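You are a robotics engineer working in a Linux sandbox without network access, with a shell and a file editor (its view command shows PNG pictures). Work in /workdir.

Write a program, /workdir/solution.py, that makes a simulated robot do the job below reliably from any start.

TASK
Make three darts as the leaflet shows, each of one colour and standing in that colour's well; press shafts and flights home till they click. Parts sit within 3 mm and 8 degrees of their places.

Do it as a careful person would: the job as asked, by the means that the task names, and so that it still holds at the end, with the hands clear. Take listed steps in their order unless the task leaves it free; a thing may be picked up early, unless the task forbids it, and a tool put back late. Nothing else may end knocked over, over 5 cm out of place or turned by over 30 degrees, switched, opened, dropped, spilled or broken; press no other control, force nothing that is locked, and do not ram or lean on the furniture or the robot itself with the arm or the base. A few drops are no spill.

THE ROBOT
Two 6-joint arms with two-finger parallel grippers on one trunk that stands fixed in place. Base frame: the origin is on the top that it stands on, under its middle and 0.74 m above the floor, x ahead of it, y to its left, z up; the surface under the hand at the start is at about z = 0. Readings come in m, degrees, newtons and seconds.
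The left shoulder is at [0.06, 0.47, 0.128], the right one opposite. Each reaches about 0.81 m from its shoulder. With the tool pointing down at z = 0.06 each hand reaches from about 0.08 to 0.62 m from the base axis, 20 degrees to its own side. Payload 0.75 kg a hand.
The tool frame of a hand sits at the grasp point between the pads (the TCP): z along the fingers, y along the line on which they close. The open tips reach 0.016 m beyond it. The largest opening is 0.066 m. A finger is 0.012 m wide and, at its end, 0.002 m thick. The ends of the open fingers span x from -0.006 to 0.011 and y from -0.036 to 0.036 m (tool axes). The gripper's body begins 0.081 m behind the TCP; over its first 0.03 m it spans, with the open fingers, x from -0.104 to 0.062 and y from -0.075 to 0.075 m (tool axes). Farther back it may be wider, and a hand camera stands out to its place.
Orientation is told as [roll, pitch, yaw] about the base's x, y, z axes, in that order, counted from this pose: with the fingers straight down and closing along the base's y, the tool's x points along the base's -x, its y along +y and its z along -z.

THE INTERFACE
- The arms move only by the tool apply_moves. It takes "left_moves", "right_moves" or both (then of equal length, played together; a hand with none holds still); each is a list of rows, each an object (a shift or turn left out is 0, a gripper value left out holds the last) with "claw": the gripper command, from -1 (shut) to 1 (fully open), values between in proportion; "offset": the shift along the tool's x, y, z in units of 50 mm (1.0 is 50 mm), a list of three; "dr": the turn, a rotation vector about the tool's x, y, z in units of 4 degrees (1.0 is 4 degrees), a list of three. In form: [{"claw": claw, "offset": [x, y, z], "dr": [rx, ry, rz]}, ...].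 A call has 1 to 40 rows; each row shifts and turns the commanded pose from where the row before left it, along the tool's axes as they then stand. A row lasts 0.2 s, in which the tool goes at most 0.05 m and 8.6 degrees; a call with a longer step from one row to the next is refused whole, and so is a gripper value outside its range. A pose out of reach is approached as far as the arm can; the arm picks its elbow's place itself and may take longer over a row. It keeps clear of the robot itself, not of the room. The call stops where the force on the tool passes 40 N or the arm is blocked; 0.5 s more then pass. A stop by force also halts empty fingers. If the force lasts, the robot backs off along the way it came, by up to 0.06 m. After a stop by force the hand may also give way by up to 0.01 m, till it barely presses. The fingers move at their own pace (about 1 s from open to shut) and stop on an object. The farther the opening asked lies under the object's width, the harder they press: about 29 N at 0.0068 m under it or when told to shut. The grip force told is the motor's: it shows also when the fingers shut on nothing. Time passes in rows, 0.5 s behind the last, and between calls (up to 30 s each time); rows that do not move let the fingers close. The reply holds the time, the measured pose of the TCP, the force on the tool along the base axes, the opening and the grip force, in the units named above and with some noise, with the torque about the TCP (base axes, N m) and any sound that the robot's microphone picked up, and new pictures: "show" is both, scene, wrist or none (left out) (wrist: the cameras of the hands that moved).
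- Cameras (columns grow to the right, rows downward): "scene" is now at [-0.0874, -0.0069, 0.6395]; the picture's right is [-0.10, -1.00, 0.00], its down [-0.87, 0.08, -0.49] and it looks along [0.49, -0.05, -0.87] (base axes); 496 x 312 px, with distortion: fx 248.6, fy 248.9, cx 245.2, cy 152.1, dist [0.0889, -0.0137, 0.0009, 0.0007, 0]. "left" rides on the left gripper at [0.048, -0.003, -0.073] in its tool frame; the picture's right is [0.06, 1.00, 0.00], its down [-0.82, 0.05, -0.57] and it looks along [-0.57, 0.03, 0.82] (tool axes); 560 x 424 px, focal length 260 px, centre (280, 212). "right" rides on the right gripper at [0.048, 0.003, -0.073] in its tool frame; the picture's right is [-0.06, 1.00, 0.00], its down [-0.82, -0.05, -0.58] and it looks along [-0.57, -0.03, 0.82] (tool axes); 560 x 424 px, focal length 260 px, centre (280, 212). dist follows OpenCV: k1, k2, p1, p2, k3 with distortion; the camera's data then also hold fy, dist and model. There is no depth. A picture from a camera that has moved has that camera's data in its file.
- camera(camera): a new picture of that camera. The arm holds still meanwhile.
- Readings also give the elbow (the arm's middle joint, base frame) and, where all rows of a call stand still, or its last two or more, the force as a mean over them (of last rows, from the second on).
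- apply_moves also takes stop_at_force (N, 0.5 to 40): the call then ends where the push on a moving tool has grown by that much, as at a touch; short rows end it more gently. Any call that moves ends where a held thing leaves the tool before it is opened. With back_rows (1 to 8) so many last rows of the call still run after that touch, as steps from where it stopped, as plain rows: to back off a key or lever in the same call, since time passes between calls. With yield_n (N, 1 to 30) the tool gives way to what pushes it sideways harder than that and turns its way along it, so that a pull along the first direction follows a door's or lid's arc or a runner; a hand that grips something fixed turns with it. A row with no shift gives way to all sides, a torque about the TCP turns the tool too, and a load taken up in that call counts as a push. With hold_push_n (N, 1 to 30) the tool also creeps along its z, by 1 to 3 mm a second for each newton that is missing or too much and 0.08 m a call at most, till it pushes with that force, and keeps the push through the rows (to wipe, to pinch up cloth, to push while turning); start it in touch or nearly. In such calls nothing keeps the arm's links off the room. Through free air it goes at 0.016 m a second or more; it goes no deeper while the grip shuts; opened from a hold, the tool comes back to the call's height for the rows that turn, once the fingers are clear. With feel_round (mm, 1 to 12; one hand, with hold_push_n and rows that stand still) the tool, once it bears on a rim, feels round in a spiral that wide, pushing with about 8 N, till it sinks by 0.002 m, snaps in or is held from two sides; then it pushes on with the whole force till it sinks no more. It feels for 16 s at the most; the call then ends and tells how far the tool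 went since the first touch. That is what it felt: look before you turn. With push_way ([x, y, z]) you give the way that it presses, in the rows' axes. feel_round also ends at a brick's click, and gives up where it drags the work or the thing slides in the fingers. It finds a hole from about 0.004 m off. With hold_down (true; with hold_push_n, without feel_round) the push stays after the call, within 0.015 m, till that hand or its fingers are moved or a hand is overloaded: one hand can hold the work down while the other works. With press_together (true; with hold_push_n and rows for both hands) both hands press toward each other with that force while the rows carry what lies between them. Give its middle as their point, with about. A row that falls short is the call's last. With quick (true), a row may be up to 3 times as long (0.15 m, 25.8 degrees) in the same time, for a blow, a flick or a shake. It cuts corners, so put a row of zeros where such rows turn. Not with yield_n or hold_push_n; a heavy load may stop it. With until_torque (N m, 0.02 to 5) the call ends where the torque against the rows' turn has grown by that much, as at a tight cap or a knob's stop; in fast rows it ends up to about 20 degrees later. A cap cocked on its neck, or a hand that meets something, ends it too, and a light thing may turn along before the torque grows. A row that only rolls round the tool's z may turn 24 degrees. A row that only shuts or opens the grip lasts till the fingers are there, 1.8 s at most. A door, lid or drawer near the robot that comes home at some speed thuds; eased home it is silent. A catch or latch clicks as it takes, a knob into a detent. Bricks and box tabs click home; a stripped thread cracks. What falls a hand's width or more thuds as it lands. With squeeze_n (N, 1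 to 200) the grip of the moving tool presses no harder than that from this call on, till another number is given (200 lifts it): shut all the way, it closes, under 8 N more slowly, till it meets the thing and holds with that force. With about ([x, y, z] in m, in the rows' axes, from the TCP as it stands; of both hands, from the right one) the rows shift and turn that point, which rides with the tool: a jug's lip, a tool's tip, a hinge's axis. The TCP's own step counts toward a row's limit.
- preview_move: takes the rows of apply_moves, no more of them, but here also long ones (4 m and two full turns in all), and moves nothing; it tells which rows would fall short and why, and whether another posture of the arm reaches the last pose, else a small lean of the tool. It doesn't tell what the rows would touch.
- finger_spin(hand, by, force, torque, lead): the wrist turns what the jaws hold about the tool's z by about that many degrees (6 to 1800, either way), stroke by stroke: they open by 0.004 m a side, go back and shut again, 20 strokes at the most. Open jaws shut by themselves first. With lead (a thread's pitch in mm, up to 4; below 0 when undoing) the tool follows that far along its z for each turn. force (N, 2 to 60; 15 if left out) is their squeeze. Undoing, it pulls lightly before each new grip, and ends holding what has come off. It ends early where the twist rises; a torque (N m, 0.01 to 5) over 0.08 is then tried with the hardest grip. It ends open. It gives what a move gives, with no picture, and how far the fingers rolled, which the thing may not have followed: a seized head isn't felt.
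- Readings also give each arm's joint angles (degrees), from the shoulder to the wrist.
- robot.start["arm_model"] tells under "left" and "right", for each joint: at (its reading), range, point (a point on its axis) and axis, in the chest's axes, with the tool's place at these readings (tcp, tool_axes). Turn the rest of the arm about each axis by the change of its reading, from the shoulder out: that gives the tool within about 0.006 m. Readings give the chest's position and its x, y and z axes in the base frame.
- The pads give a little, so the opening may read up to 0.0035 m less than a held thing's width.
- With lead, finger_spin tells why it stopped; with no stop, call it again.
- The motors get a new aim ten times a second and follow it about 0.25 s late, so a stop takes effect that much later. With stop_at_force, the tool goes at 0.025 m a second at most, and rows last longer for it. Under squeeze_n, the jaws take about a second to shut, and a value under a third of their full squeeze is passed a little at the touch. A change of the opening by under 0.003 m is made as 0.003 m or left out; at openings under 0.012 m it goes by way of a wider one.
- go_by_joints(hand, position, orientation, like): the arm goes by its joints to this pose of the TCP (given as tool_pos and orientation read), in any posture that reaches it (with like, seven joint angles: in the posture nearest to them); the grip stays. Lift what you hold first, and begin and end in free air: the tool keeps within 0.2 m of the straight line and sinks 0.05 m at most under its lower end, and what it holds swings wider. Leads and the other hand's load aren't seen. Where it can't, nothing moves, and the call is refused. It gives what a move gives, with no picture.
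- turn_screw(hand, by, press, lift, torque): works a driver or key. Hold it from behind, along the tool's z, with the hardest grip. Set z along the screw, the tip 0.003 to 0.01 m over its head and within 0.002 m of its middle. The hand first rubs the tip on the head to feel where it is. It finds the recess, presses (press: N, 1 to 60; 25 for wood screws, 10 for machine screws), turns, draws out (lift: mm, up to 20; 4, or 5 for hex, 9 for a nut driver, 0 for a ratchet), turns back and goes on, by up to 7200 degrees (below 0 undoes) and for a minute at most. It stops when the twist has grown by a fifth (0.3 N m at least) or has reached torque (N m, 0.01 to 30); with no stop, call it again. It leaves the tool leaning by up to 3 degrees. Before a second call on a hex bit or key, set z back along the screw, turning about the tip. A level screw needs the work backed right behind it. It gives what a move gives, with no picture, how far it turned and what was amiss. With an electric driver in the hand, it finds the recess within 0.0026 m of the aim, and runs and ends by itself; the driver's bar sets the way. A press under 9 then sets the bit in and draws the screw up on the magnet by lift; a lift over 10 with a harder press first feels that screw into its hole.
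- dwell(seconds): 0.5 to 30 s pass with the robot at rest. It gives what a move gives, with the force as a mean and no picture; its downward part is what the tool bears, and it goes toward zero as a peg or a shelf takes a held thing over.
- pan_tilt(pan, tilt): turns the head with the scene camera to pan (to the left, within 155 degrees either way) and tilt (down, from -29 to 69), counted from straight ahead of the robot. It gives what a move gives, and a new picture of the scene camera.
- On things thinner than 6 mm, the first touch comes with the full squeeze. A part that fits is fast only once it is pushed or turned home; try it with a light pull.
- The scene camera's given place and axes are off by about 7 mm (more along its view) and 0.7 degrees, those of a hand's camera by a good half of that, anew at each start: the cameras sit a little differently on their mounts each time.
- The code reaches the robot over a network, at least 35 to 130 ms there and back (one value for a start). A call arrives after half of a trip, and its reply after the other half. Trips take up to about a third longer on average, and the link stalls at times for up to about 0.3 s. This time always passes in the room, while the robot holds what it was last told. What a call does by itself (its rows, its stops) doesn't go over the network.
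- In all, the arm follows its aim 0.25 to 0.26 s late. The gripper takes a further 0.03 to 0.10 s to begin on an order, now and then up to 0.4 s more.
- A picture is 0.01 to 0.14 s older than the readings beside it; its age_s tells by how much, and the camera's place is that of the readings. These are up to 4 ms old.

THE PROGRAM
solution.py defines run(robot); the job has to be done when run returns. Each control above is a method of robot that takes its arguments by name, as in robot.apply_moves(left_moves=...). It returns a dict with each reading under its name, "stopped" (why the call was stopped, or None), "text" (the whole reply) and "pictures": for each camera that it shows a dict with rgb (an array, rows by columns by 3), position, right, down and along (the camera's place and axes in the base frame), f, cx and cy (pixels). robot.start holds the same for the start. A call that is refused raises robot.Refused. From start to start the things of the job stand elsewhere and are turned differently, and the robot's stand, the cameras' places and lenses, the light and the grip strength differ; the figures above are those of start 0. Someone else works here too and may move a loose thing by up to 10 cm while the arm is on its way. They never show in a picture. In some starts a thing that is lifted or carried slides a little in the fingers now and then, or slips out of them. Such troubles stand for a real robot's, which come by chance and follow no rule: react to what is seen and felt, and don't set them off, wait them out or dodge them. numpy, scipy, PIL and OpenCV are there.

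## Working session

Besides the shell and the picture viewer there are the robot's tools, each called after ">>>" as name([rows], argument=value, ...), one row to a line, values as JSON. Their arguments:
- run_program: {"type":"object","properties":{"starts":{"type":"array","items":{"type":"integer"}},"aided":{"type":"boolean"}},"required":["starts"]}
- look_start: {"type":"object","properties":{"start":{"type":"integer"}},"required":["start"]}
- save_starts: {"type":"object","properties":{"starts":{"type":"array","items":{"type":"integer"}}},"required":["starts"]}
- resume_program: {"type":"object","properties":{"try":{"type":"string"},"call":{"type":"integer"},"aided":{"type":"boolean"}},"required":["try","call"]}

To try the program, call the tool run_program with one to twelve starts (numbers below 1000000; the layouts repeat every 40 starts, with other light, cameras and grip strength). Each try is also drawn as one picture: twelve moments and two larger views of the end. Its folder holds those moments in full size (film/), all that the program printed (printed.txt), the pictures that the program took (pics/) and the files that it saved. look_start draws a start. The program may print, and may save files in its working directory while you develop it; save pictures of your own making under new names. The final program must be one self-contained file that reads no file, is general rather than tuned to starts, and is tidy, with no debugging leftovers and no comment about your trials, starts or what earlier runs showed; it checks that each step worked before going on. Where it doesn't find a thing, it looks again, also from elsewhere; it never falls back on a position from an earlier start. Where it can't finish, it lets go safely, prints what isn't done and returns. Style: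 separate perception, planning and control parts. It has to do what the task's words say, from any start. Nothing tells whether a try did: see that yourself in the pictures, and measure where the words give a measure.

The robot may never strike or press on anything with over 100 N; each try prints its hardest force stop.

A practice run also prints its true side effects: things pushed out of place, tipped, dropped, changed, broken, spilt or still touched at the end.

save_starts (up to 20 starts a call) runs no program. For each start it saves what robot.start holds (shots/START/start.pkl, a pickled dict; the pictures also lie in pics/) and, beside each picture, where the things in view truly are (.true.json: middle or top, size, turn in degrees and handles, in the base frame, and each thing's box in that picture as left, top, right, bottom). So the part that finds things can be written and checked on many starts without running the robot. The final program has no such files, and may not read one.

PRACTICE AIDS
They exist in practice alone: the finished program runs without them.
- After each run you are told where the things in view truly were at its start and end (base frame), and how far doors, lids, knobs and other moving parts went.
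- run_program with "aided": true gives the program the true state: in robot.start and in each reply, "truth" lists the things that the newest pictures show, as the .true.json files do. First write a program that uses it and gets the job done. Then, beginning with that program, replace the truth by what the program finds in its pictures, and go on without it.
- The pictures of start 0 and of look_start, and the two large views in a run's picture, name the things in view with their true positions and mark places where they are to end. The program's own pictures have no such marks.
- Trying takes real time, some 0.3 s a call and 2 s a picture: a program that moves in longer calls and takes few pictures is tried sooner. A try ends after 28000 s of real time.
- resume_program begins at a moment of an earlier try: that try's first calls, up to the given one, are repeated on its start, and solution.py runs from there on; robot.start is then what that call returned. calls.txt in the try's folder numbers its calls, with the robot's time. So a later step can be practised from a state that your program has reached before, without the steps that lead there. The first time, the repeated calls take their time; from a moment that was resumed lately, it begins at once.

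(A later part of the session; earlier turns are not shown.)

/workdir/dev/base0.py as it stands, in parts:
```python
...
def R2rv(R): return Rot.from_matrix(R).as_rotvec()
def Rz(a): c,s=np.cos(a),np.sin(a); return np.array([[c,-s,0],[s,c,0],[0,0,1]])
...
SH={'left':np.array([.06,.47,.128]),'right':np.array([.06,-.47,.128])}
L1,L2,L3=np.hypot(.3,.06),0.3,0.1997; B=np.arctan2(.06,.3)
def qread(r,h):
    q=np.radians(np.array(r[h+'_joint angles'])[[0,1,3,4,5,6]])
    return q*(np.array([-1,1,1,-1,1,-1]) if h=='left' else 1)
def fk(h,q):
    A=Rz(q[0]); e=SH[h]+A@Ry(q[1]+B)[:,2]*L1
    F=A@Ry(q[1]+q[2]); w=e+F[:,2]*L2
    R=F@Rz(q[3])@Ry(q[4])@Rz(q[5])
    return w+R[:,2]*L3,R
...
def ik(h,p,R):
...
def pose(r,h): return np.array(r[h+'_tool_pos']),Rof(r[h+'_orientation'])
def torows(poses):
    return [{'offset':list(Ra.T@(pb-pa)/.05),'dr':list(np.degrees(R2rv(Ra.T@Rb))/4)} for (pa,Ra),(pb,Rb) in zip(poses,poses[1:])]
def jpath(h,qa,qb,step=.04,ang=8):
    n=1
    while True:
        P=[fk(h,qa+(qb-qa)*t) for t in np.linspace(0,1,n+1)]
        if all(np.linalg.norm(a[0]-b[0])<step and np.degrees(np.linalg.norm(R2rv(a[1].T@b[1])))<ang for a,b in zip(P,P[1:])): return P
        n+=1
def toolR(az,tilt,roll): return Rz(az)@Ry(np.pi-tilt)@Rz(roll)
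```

```bash
cd /workdir/runs; sed -n 1,2p 005_start1/printed.txt; for s in 1 2 4; do echo == $s; sed -n 26,34p 005_start$s/printed.txt | cut -c1-200; done; sed -n 28,38p 005_start1/calls.txt; sed -n 3,14p 005_start1/printed.txt
```

```text
[-50.2789   6.6228  77.8877   0.0662  96.3473 -50.0691] [-50.3   6.8  77.7  -0.   96.5 -50. ] [0.3093 0.1698 0.2479] [0.3093 0.1703 0.2481]
[51.0615 11.1975 76.7708 -0.1173 92.9677 50.8529] [51.  11.3 76.6 -0.1 93.  50.8] [ 0.321  -0.1483  0.2217] [ 0.3203 -0.1485  0.2216]
== 1
left [-45.3  34.6  67.5 -37.9  84.1  44.9] [-0.17  1.57 -0.98  0.58  0.5  -0.29] [9.0, -10.4, -0.5] None
left [-72.9  28.4  70.2  25.9 112.2  16.4] [-0.02  1.44 -0.87  0.1   0.1   0.25] [3.2, -12.1, 0.7] None
left [ -77.4   37.1   46.2   13.4   92.9 -132.6] [ 0.73 -1.37  3.67  2.51  4.15 25.42] [-3.2, 12.0, -3.0] None
left [-65.8  38.7  37.9  -0.2 104.7  27.4] [ -4.83  13.73 -22.64  12.59  15.34 -32.46] [-2.1, 5.3, -0.1] None
left [-69.8  36.6  36.9   0.4 106.5 -39. ] [ -0.92  16.14 -22.55  11.7   14.06  25.92] [-1.0, 5.2, -0.2] None
right [ 51.4 -32.1 134.2  -6.9  54.9 -30.1] [-0.26 -0.   -0.3   0.44  0.16 -0.28] [2.5, 3.3, 2.9] None
right [ 65.6  43.4  26.1  -7.1 117.  -91.3] [ -9.   -48.56  69.71   0.13 -39.98  39.29] [-4.2, -4.9, -4.2] None
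right [ 66.5  26.4  65.5  -2.3  85.3 164.9] [  -9.9   -31.41   30.12   -4.66   -8.27 -216.52] [-3.3, -5.3, -4.8] None
Traceback (most recent call last):
== 2
left [-45.3  34.6  67.5 -37.9  84.1  44.9] [-0.02  1.46 -0.72  0.07  0.52  0.18] [9.3, -10.0, 0.0] None
left [-72.9  28.4  70.2  25.9 112.2  16.4] [-0.14  1.04 -0.4   0.12 -0.34 -0.  ] [3.3, -11.6, -0.8] None
left [ -77.4   37.1   46.2   13.4   92.9 -132.6] [ 0.76 -1.53  3.94  2.84  4.38 27.78] [-1.5, 10.4, -3.0] None
left [-65.8  38.7  37.9  -0.2 104.7  27.4] [ -4.82  13.96 -22.92  13.03  15.82 -30.3 ] [-2.2, 5.9, -0.3] None
left [-69.8  36.6  36.9   0.4 106.5 -39. ] [ -1.07  15.47 -21.21  12.22  13.65  28.19] [0.5, 0.8, 0.7] None
right [ 51.4 -32.1 134.2  -6.9  54.9 -30.1] [-0.31 -0.07  0.1   0.13 -0.33 -0.12] [3.4, 3.7, 1.4] None
right [ 65.6  43.4  26.1  -7.1 117.  -91.3] [ -9.36 -49.27  70.44   0.12 -39.99  39.33] [-4.3, -8.6, -5.5] None
right [ 66.5  26.4  65.5  -2.3  85.3 164.9] [ -10.19  -32.02   30.96   -4.75   -8.3  -214.04] [-4.6, -8.5, -5.9] None
right [  51.8   34.4   51.2   14.7   99.  -123.7] [  4.57 -40.05  45.27 -21.87 -22.34  73.09] [-1.9, -4.2, 0.0] None
== 4
left [-45.3  34.6  67.5 -37.9  84.1  44.9] [-0.09  1.23 -0.61  0.3   0.42  0.11] [10.1, -9.0, -0.5] None
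left [-72.9  28.4  70.2  25.9 112.2  16.4] [-0.17  0.64 -0.12  0.21 -0.04 -0.13] [0.8, -5.8, -0.6] None
left [ -77.4   37.1   46.2   13.4   92.9 -132.6] [ 0.7  -1.91  4.77  3.05  3.88 27.72] [-3.0, 11.9, -2.7] None
left [-65.8  38.7  37.9  -0.2 104.7  27.4] [ -4.83  14.13 -23.18  12.66  16.1  -30.53] [-0.5, -0.6, 1.3] None
left [-69.8  36.6  36.9   0.4 106.5 -39. ] [ -1.04  15.98 -19.43  12.11  12.67  27.8 ] [3.9, -9.3, 0.0] None
right [ 51.4 -32.1 134.2  -6.9  54.9 -30.1] [-0.16  0.11 -0.09 -0.   -0.07  0.12] [4.0, 4.5, 2.5] None
right [ 65.6  43.4  26.1  -7.1 117.  -91.3] [ -9.32 -49.18  70.27   0.11 -40.31  39.63] [-3.0, -5.2, -4.1] None
right [ 66.5  26.4  65.5  -2.3  85.3 164.9] [ -10.17  -32.01   30.7    -4.88   -8.49 -213.56] [-3.3, -6.1, -4.0] None
right [  51.8   34.4   51.2   14.7   99.  -123.7] [  4.52 -40.04  44.96 -21.99 -22.48  73.18] [-0.1, -1.2, 0.6] None
28 103.1 s apply_moves
29 107.1 s apply_moves
30 110.3 s apply_moves
31 111.4 s apply_moves
32 112.1 s apply_moves
33 114.7 s apply_moves
34 116.3 s apply_moves
35 117.2 s apply_moves
36 121.4 s apply_moves
left [-47.8  -4.4 104.7   1.3  79.1  25.4] [ 0.17 -0.28  0.21 -0.27  0.49  0.12] [-4.3, 5.7, -1.4] None
left [-55.7  26.   67.7 -20.4  81.5 -28.6] [ 0.15 -0.18  0.22  0.36  0.12  0.1 ] [-5.9, 8.5, -2.4] None
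left [-63.8  42.5  26.7  -0.1 110.4  70. ] [-0.    1.4  -2.9   0.19  1.66 -0.34] [-6.5, 11.0, -5.4] None
left [-68.6  49.8  23.5  -0.5 109.9 -70.9] [ 0.12  1.43 -3.14  0.4   1.93  0.26] [-3.5, 10.1, -2.2] None
left [ -52.3    1.7   99.7    0.1   78.3 -100.5] [-0.25  0.72 -0.37  0.1   0.07  0.09] [6.3, -6.7, 1.0] None
left [-60.   52.4  21.6 -11.5 112.1  30.1] [ 0.12  2.6  -5.43  0.08  3.02 -0.86] [-3.2, 6.0, -0.1] None
left [-72.3   9.   91.6  11.4  60.5  27.7] [ 0.01  1.1  -0.5  -0.11  0.43  0.18] [3.2, -9.4, 1.4] None
left [-68.   13.   81.5  -2.9  69.6 -56.8] [-0.31 -0.16  0.09  0.81  0.39  0.02] [-3.7, 7.9, -4.4] None
left [-51.3  -1.6 104.1   7.   73.8 105.1] [-0.27  0.74 -0.67  0.18  0.14 -0.47] [5.3, -7.2, 0.5] None
left [-58.   13.3  77.1 -16.7  77.9 -40.3] [ 0.04 -0.   -0.19  0.38  0.59  0.23] [-4.5, 7.7, -3.5] None
left [ -75.1   15.3   86.1   13.8   57.6 -168.2] [ 0.01 -0.2  -0.62  0.45  0.56  0.11] [1.3, -1.8, 3.5] None
left [-61.7  37.8  39.4  -9.1 104.5 -11.4] [-0.12  0.4  -0.96  0.24  0.87 -0.31] [-7.1, 14.0, -5.9] None
```

```bash
cd /workdir; sed -i 's/np.hypot(.3,.06),0.3,0.1997; B=np.arctan2(.06,.3)/np.hypot(.3,.05955),0.3,0.1997; B=np.arctan2(.05955,.3)/' dev/base0.py
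cat dev/base0.py > solution.py; cat >> solution.py <<'E'
def run(robot):
    rng=np.random.default_rng(2); r=robot.start; log=[]; t0=time.time()
    Q={h:ik(h,*pose(r,h)) for h in SH}; said=[0]
    def goq(h,q,show='none'):
        rows=torows(jpath(h,Q[h],q))+[{}]*2
        if len(rows)>40: return None
        pv=robot.preview_move(**{h+'_moves':rows})
        if said[0]==0: print(pv); said[0]=1
        if 'short' in pv['text'] :
            print('PREVIEW',np.degrees(Q[h]).round(),np.degrees(q).round(),pv['text'][:400]); return None
        r=robot.apply_moves(**{h+'_moves':rows},show=show)
        Q[h]=q
        p,R=pose(r,h);pc,Rc=fk(h,q)
        if np.linalg.norm(p-pc)>.02 or np.linalg.norm(R2rv(R.T@Rc))>.05:
            print('DIVERGED',[l for l in r['text'].split('\n') if not l.startswith(('left_','right_','chest'))]); Q[h]=qread(r,h)
        return r
    park={h:ik(h,np.array([.25,s*.38,.25]),toolR(-s*.5,0,0)) for h,s in(('left',1),('right',-1))}
    for h in SH: goq(h,park[h])
    for h,s in(('left',1),('right',-1)):
        n=0
        while n<28:
            tgt=np.array([.27,-.03,.03]) if n%4 else np.array([.3,s*.2,.01])
            R=toolR(rng.uniform(-np.pi,np.pi),rng.uniform(0,.9),rng.uniform(-np.pi,np.pi))
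            look=R@np.array([-.3,0,.95]); p=tgt-look*rng.uniform(.2,.3)-R@np.array([.048,0,-.073])
            q=ik(h,p,R)
            if q is None or q[4]<.4 or abs(q[3])>1.5 or q[2]<.6: continue
            ok=True
            for pp,RR in jpath(h,Q[h],q):
                pts=np.array([pp+RR@np.array([x,y,-.081]) for x in(-.104,.062) for y in(-.075,.075)]+[pp+RR[:,2]*.016])
                if pts[:,2].min()<.07 or pts[:,0].max()>.46 or pts[:,0].min()<.1 or pts[:,2].min()<.15 and (pts[:,1].max()>.13 and pts[:,0].max()>.33): ok=False
            if not ok: continue
            r=goq(h,q,'wrist')
            if r is None: continue
            r['h']=h; r['cmd']=q; log.append(r); n+=1
        goq(h,park[h])
    print('real',time.time()-t0,log[-1]['clock'])
    pickle.dump(log,open('log.pkl','wb'))
    print('\n'*5)
E
```

```text
(no output)
```

>>> run_program(starts=[1], aided=true)

```text
start 1: the program ran to its end; ended at 226 s after 123 calls; force stops 0; side effects: none; picture: runs/006_start1/film.png
truly, at the start (base frame, m): dart stand middle [0.279, -0.038, 0.016], turned -89.0 degrees; red dart nose middle [0.157, -0.13, 0.014], turned -27.0 degrees; brass collar middle [0.166, -0.017, 0.006], turned -60.0 degrees; blue dart nose middle [0.299, 0.401, 0.014], turned 172.0 degrees; brass collar middle [0.371, -0.143, 0.006], turned 67.0 degrees; green dart nose middle [0.339, 0.192, 0.023], turned -129.0 degrees; brass collar middle [0.196, -0.135, 0.006], turned -59.0 degrees; red dart shaft middle [0.38, 0.173, 0.071], turned -90.0 degrees; red dart flight middle [0.462, -0.36, 0.023], turned -8.0 degrees; blue dart shaft middle [0.38, 0.303, 0.071], turned -90.0 degrees; blue dart flight middle [0.178, -0.204, 0.023], turned 4.0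 degrees; green dart shaft middle [0.38, 0.238, 0.071], turned -90.0 degrees; green dart flight middle [0.172, -0.385, 0.023], turned 173.0 degrees; shaft board middle [0.32, 0.238, 0.017], turned -90.0 degrees; flight board middle [0.32, -0.293, 0.011], turned -90.0 degrees; dart leaflet middle [0.566, -0.028, 0.133], turned -90.0 degrees
truly, at the end (base frame, m): dart stand middle [0.279, -0.038, 0.016], turned -89.0 degrees; red dart nose middle [0.157, -0.13, 0.014], turned -27.0 degrees; brass collar middle [0.166, -0.017, 0.006], turned -60.0 degrees; blue dart nose middle [0.299, 0.401, 0.014], turned 172.0 degrees; brass collar middle [0.371, -0.143, 0.006], turned 67.0 degrees; green dart nose middle [0.339, 0.192, 0.023], turned -129.0 degrees; brass collar middle [0.196, -0.135, 0.006], turned -59.0 degrees; red dart shaft middle [0.38, 0.173, 0.071], turned -90.0 degrees; red dart flight middle [0.462, -0.36, 0.023], turned -8.0 degrees; blue dart shaft middle [0.38, 0.303, 0.071], turned -90.0 degrees; blue dart flight middle [0.178, -0.204, 0.023], turned 4.0 degrees; green dart shaft middle [0.38, 0.238, 0.071], turned -90.0 degrees; green dart flight middle [0.172, -0.385, 0.023], turned 173.0 degrees; flight board middle [0.32, -0.293, 0.011], turned -90.0 degrees; shaft board middle [0.32, 0.238, 0.017], turned -90.0 degrees
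, 'foot_top_z': [0.009, 0.037]}, {'name': 'brass collar', 'centre': [0.196, -0.135, 0.006], 'size': [0.015, 0.014, 0.011], 'yaw': -59.0, 'tilt': 0, 'foot_top_z': [0.0, 0.011]}, {'name': 'red dart shaft', 'centre': [0.38, 0.173, 0.071], 'size': [0.006, 0.006, 0.12], 'yaw': -90.0, 'tilt': 0, 'foot_top_z': [0.011, 0.131]}, {'name': 'red dart flight', 'centre': [0.462, -0.36, 0.023], 'size': [0.034, 0.029, 0.052], 'yaw': -8.0, 'tilt': 84, 'foot_top_z': [0.005, 0.04]}, {'name': 'blue dart shaft', 'centre': [0.38, 0.303, 0.071], 'size': [0.006, 0.006, 0.12], 'yaw': -90.0, 'tilt': 0, 'foot_top_z': [0.011, 0.131]}, {'name': 'blue dart flight', 'centre': [0.178, -0.204, 0.023], 'size': [0.034, 0.029, 0.052], 'yaw': 4.0, 'tilt': 84, 'foot_top_z': [0.005, 0.04]}, {'name': 'green dart shaft', 'centre': [0.38, 0.238, 0.071], 'size': [0.006, 0.006, 0.12], 'yaw': -90.0, 'tilt': 0, 'foot_top_z': [0.011, 0.131]}, {'name': 'green dart flight', 'centre': [0.172, -0.385, 0.023], 'size': [0.034, 0.029, 0.052], 'yaw': 173.0, 'tilt': 84, 'foot_top_z': [0.005, 0.04]}, {'name': 'shaft board', 'centre': [0.32, 0.238, 0.017], 'size': [0.22, 0.3, 0.033], 'yaw': -90.0, 'tilt': 0, 'foot_top_z': [0.0, 0.033]}, {'name': 'flight board', 'centre': [0.32, -0.293, 0.011], 'size': [0.22, 0.3, 0.021], 'yaw': -90.0, 'tilt': 0, 'foot_top_z': [0.0, 0.021]}, {'name': 'dart leaflet', 'centre': [0.566, -0.028, 0.133], 'size': [0.42, 0.193, 0.265], 'yaw': -90.0, 'tilt': 0, 'foot_top_z': [0.0, 0.265]}], 'pictures': {}}
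PREVIEW [-45.   0.  98.  -8.  84. -59.] [-78.  31.  56.  12.  90. -65.] left hand would fall short: row 7 (row 7: the arm would meet the robot's body; short by 0.007 m and 1.0 degrees; no clear posture reaches the last pose from here; it does with the tool turned by [-14.0, 3.0, -3.0] degrees about the base axes)
PREVIEW [-55. -13. 109.   2.  78. -40.] [-78.  43.  42.  17.  99. -29.] left hand would fall short: row 8 (row 8: the arm would meet the robot's body; short by 0.014 m and 2.0 degrees; no clear posture reaches the last pose from here; it does with the tool turned by [-14.0, 1.0, -4.0] degrees about the base axes)
PREVIEW [-71.  38.  36.   6. 107.  10.] [ -79.   42.   39.   16.   98. -131.] left hand would fall short: row 14, 15, 16, 17 (row 14: the arm would meet the robot's body; short by 0.003 m and 7.0 degrees; no clear posture reaches the last pose from here; it does with the tool turned by [-12.0, 9.0, -3.0] degrees about the base axes)
real 253.30984711647034 221.0
```

```bash
cd /workdir; head -c 300 runs/006_start1/printed.txt; cat > tmp/ov.py <<'E'
import sys; sys.path.insert(0,'dev')
from base0 import *
log=pickle.load(open('runs/006_start1/log.pkl','rb'))
def proj(c,P):
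    d=P-c['position']; z=d@c['along']
    return np.c_[c['cx']+c['f']*(d@c['right'])/z,c['cy']+c['f']*(d@c['down'])/z],z
def rect(cx,cy,yaw,a,b,z):
    pts=[];C=np.array([[a,b],[-a,b],[-a,-b],[a,-b],[a,b]])/2
    for i in range(4):
        for t in np.linspace(0,1,40): pts.append([*(C[i]*(1-t)+C[i+1]*t),0])
    return np.array(pts)@Rz(np.radians(yaw)).T+[cx,cy,z]
P=np.vstack([rect(.279,-.038,-89,.23,.08,.032),rect(.32,.238,-90,.22,.3,.009),rect(.32,-.293,-90,.22,.3,.009)])
ims=[]
for r in log[1:7]+log[29:35]:
    c=r['pictures'][r['h']]; im=c['rgb'][:,:,::-1].copy()
    uv,z=proj(c,P)
    for u in uv[z>.02]: cv2.circle(im,tuple(int(x) for x in u),1,(0,0,255),-1)
    ims.append(im)
cv2.imwrite('tmp/a.png',np.vstack([np.hstack(ims[i:i+3]) for i in range(0,12,3)]))
E
python3 tmp/ov.py
```

```text
{'stopped': None, 'text': 'every row is in reach', 'every row is in reach': '', 'truth': [{'name': 'dart stand', 'centre': [0.279, -0.038, 0.016], 'size': [0.23, 0.08, 0.032], 'yaw': -89.0, 'tilt': 0, 'foot_top_z': [0.0, 0.032]}, {'name': 'red dart nose', 'centre': [0.157, -0.13, 0.014], 'size': [0.
```

View /workdir/tmp/a.png

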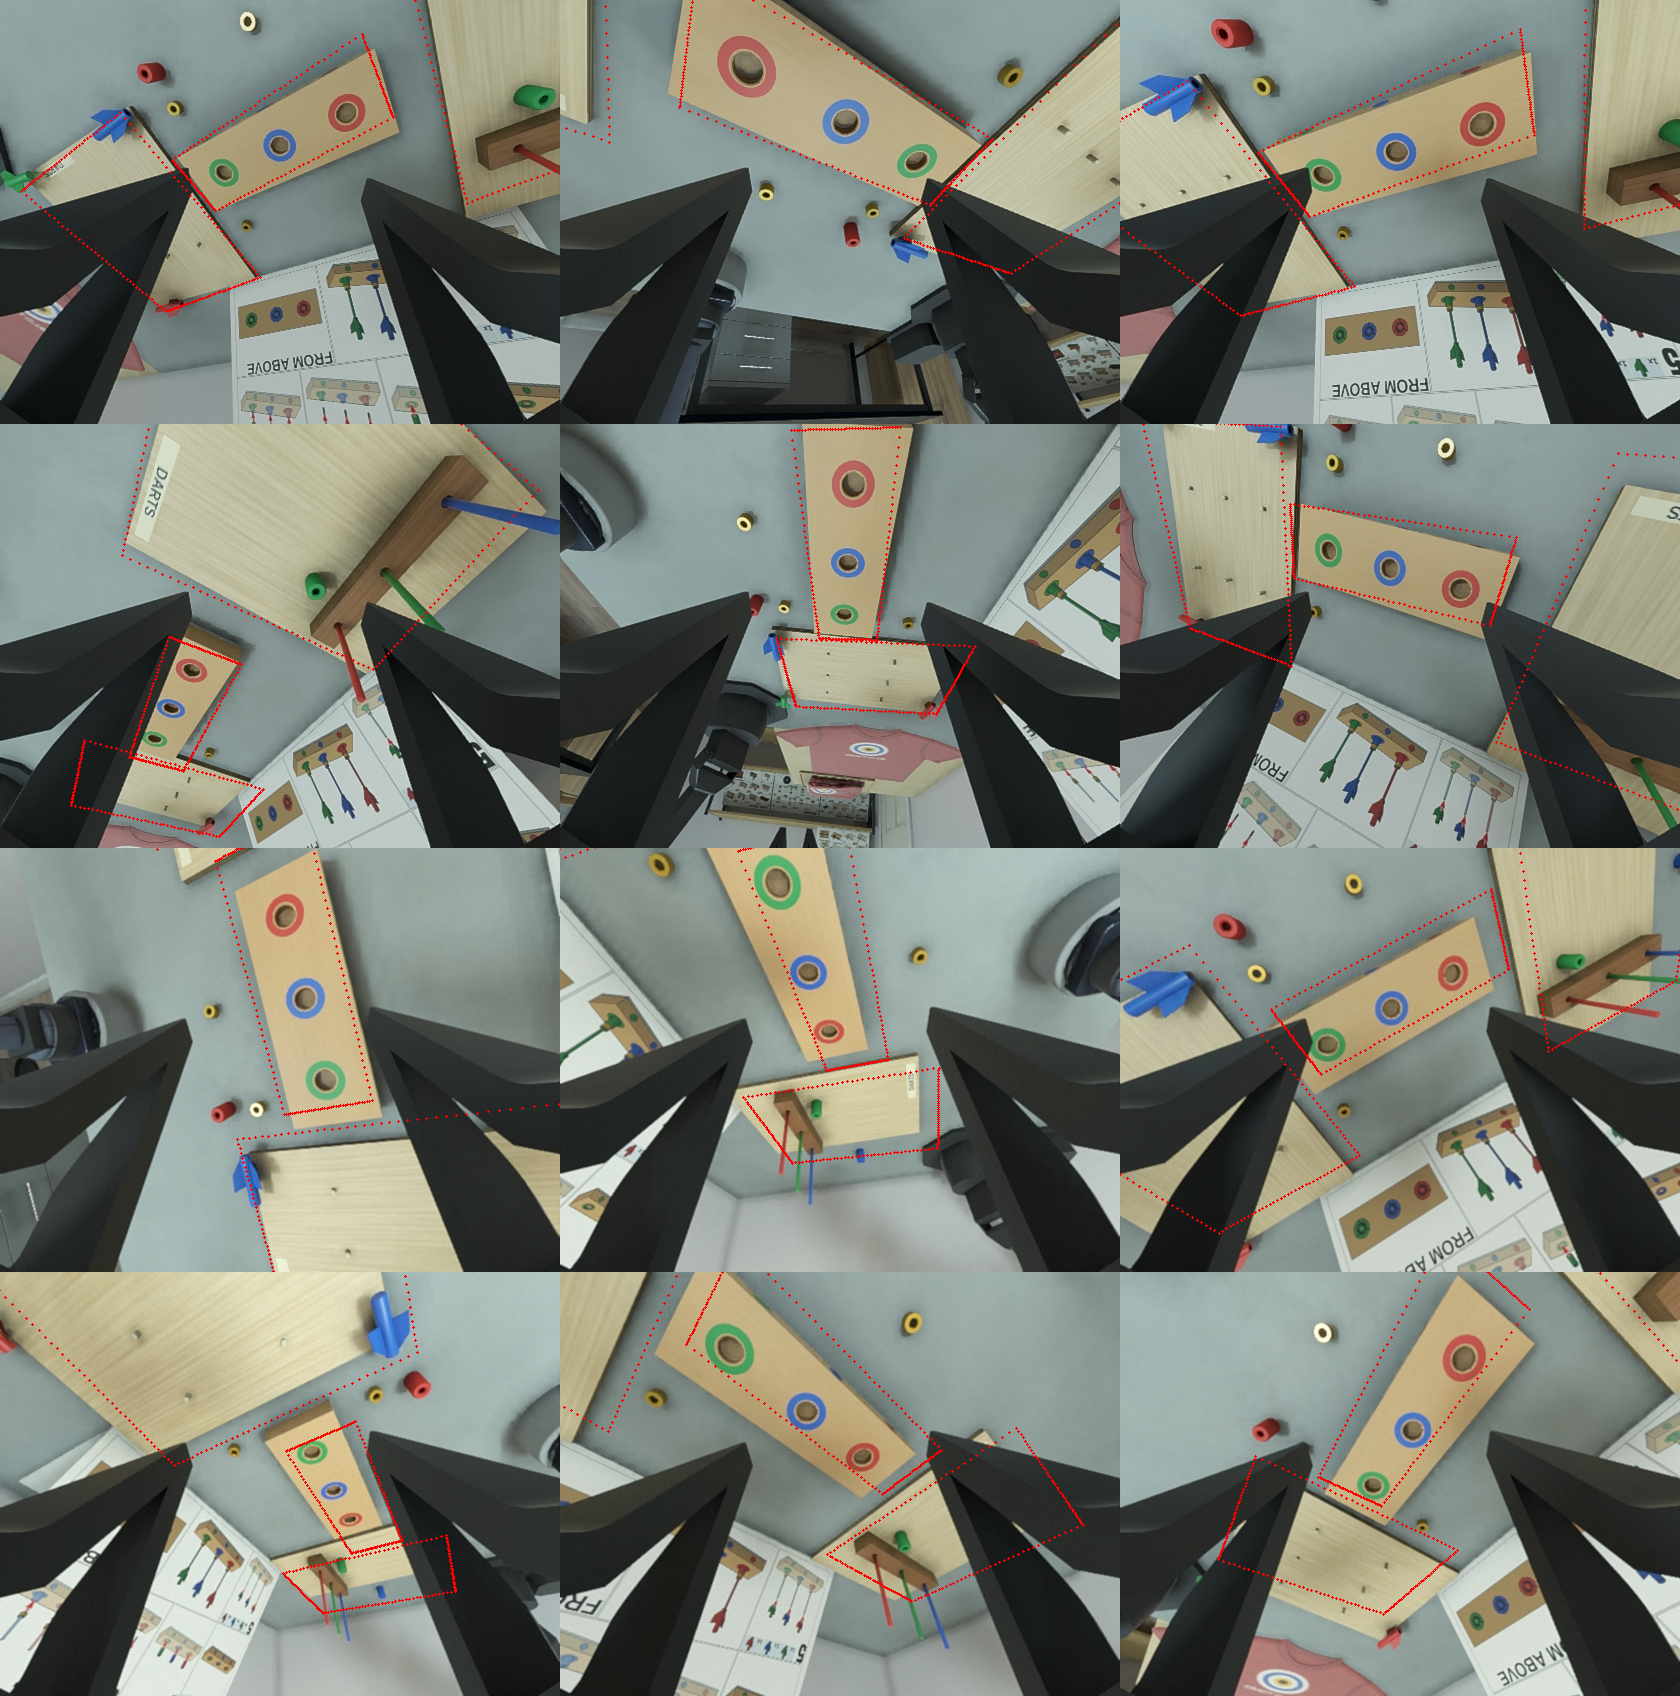

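```bash
cd /workdir; python3 - <<'E'
import json,cv2,numpy as np
tiles=[]
for s in range(40):
  for c in('left','right'):
    d=json.load(open(f'shots/{s}/pics/000_{c}.true.json'))['things']
    im=cv2.imread(f'shots/{s}/pics/000_{c}.png')
    for t in d:
        if 'box' in t and t['name'].split()[-1] in('nose','collar','flight'):
            b=t['box'];x=(b[0]+b[2])//2;y=(b[1]+b[3])//2
            if 24<x<536 and 24<y<160: tiles.append((t['name'].split()[-1],cv2.resize(im[y-24:y+24,x-24:x+24],None,fx=3,fy=3,interpolation=cv2.INTER_NEAREST)))
rows=[]
for k,n in(('collar',3),('nose',2),('flight',3)):
    T=[t for a,t in tiles if a==k];print(k,len(T))
    T=[T[int(i)] for i in np.linspace(0,len(T)-1,12*n)]
    rows+=[np.hstack(T[i*12:i*12+12]) for i in range(n)]
cv2.imwrite('tmp/a.png',np.vstack(rows))
E
```

```text
collar 43
nose 68
flight 53
```

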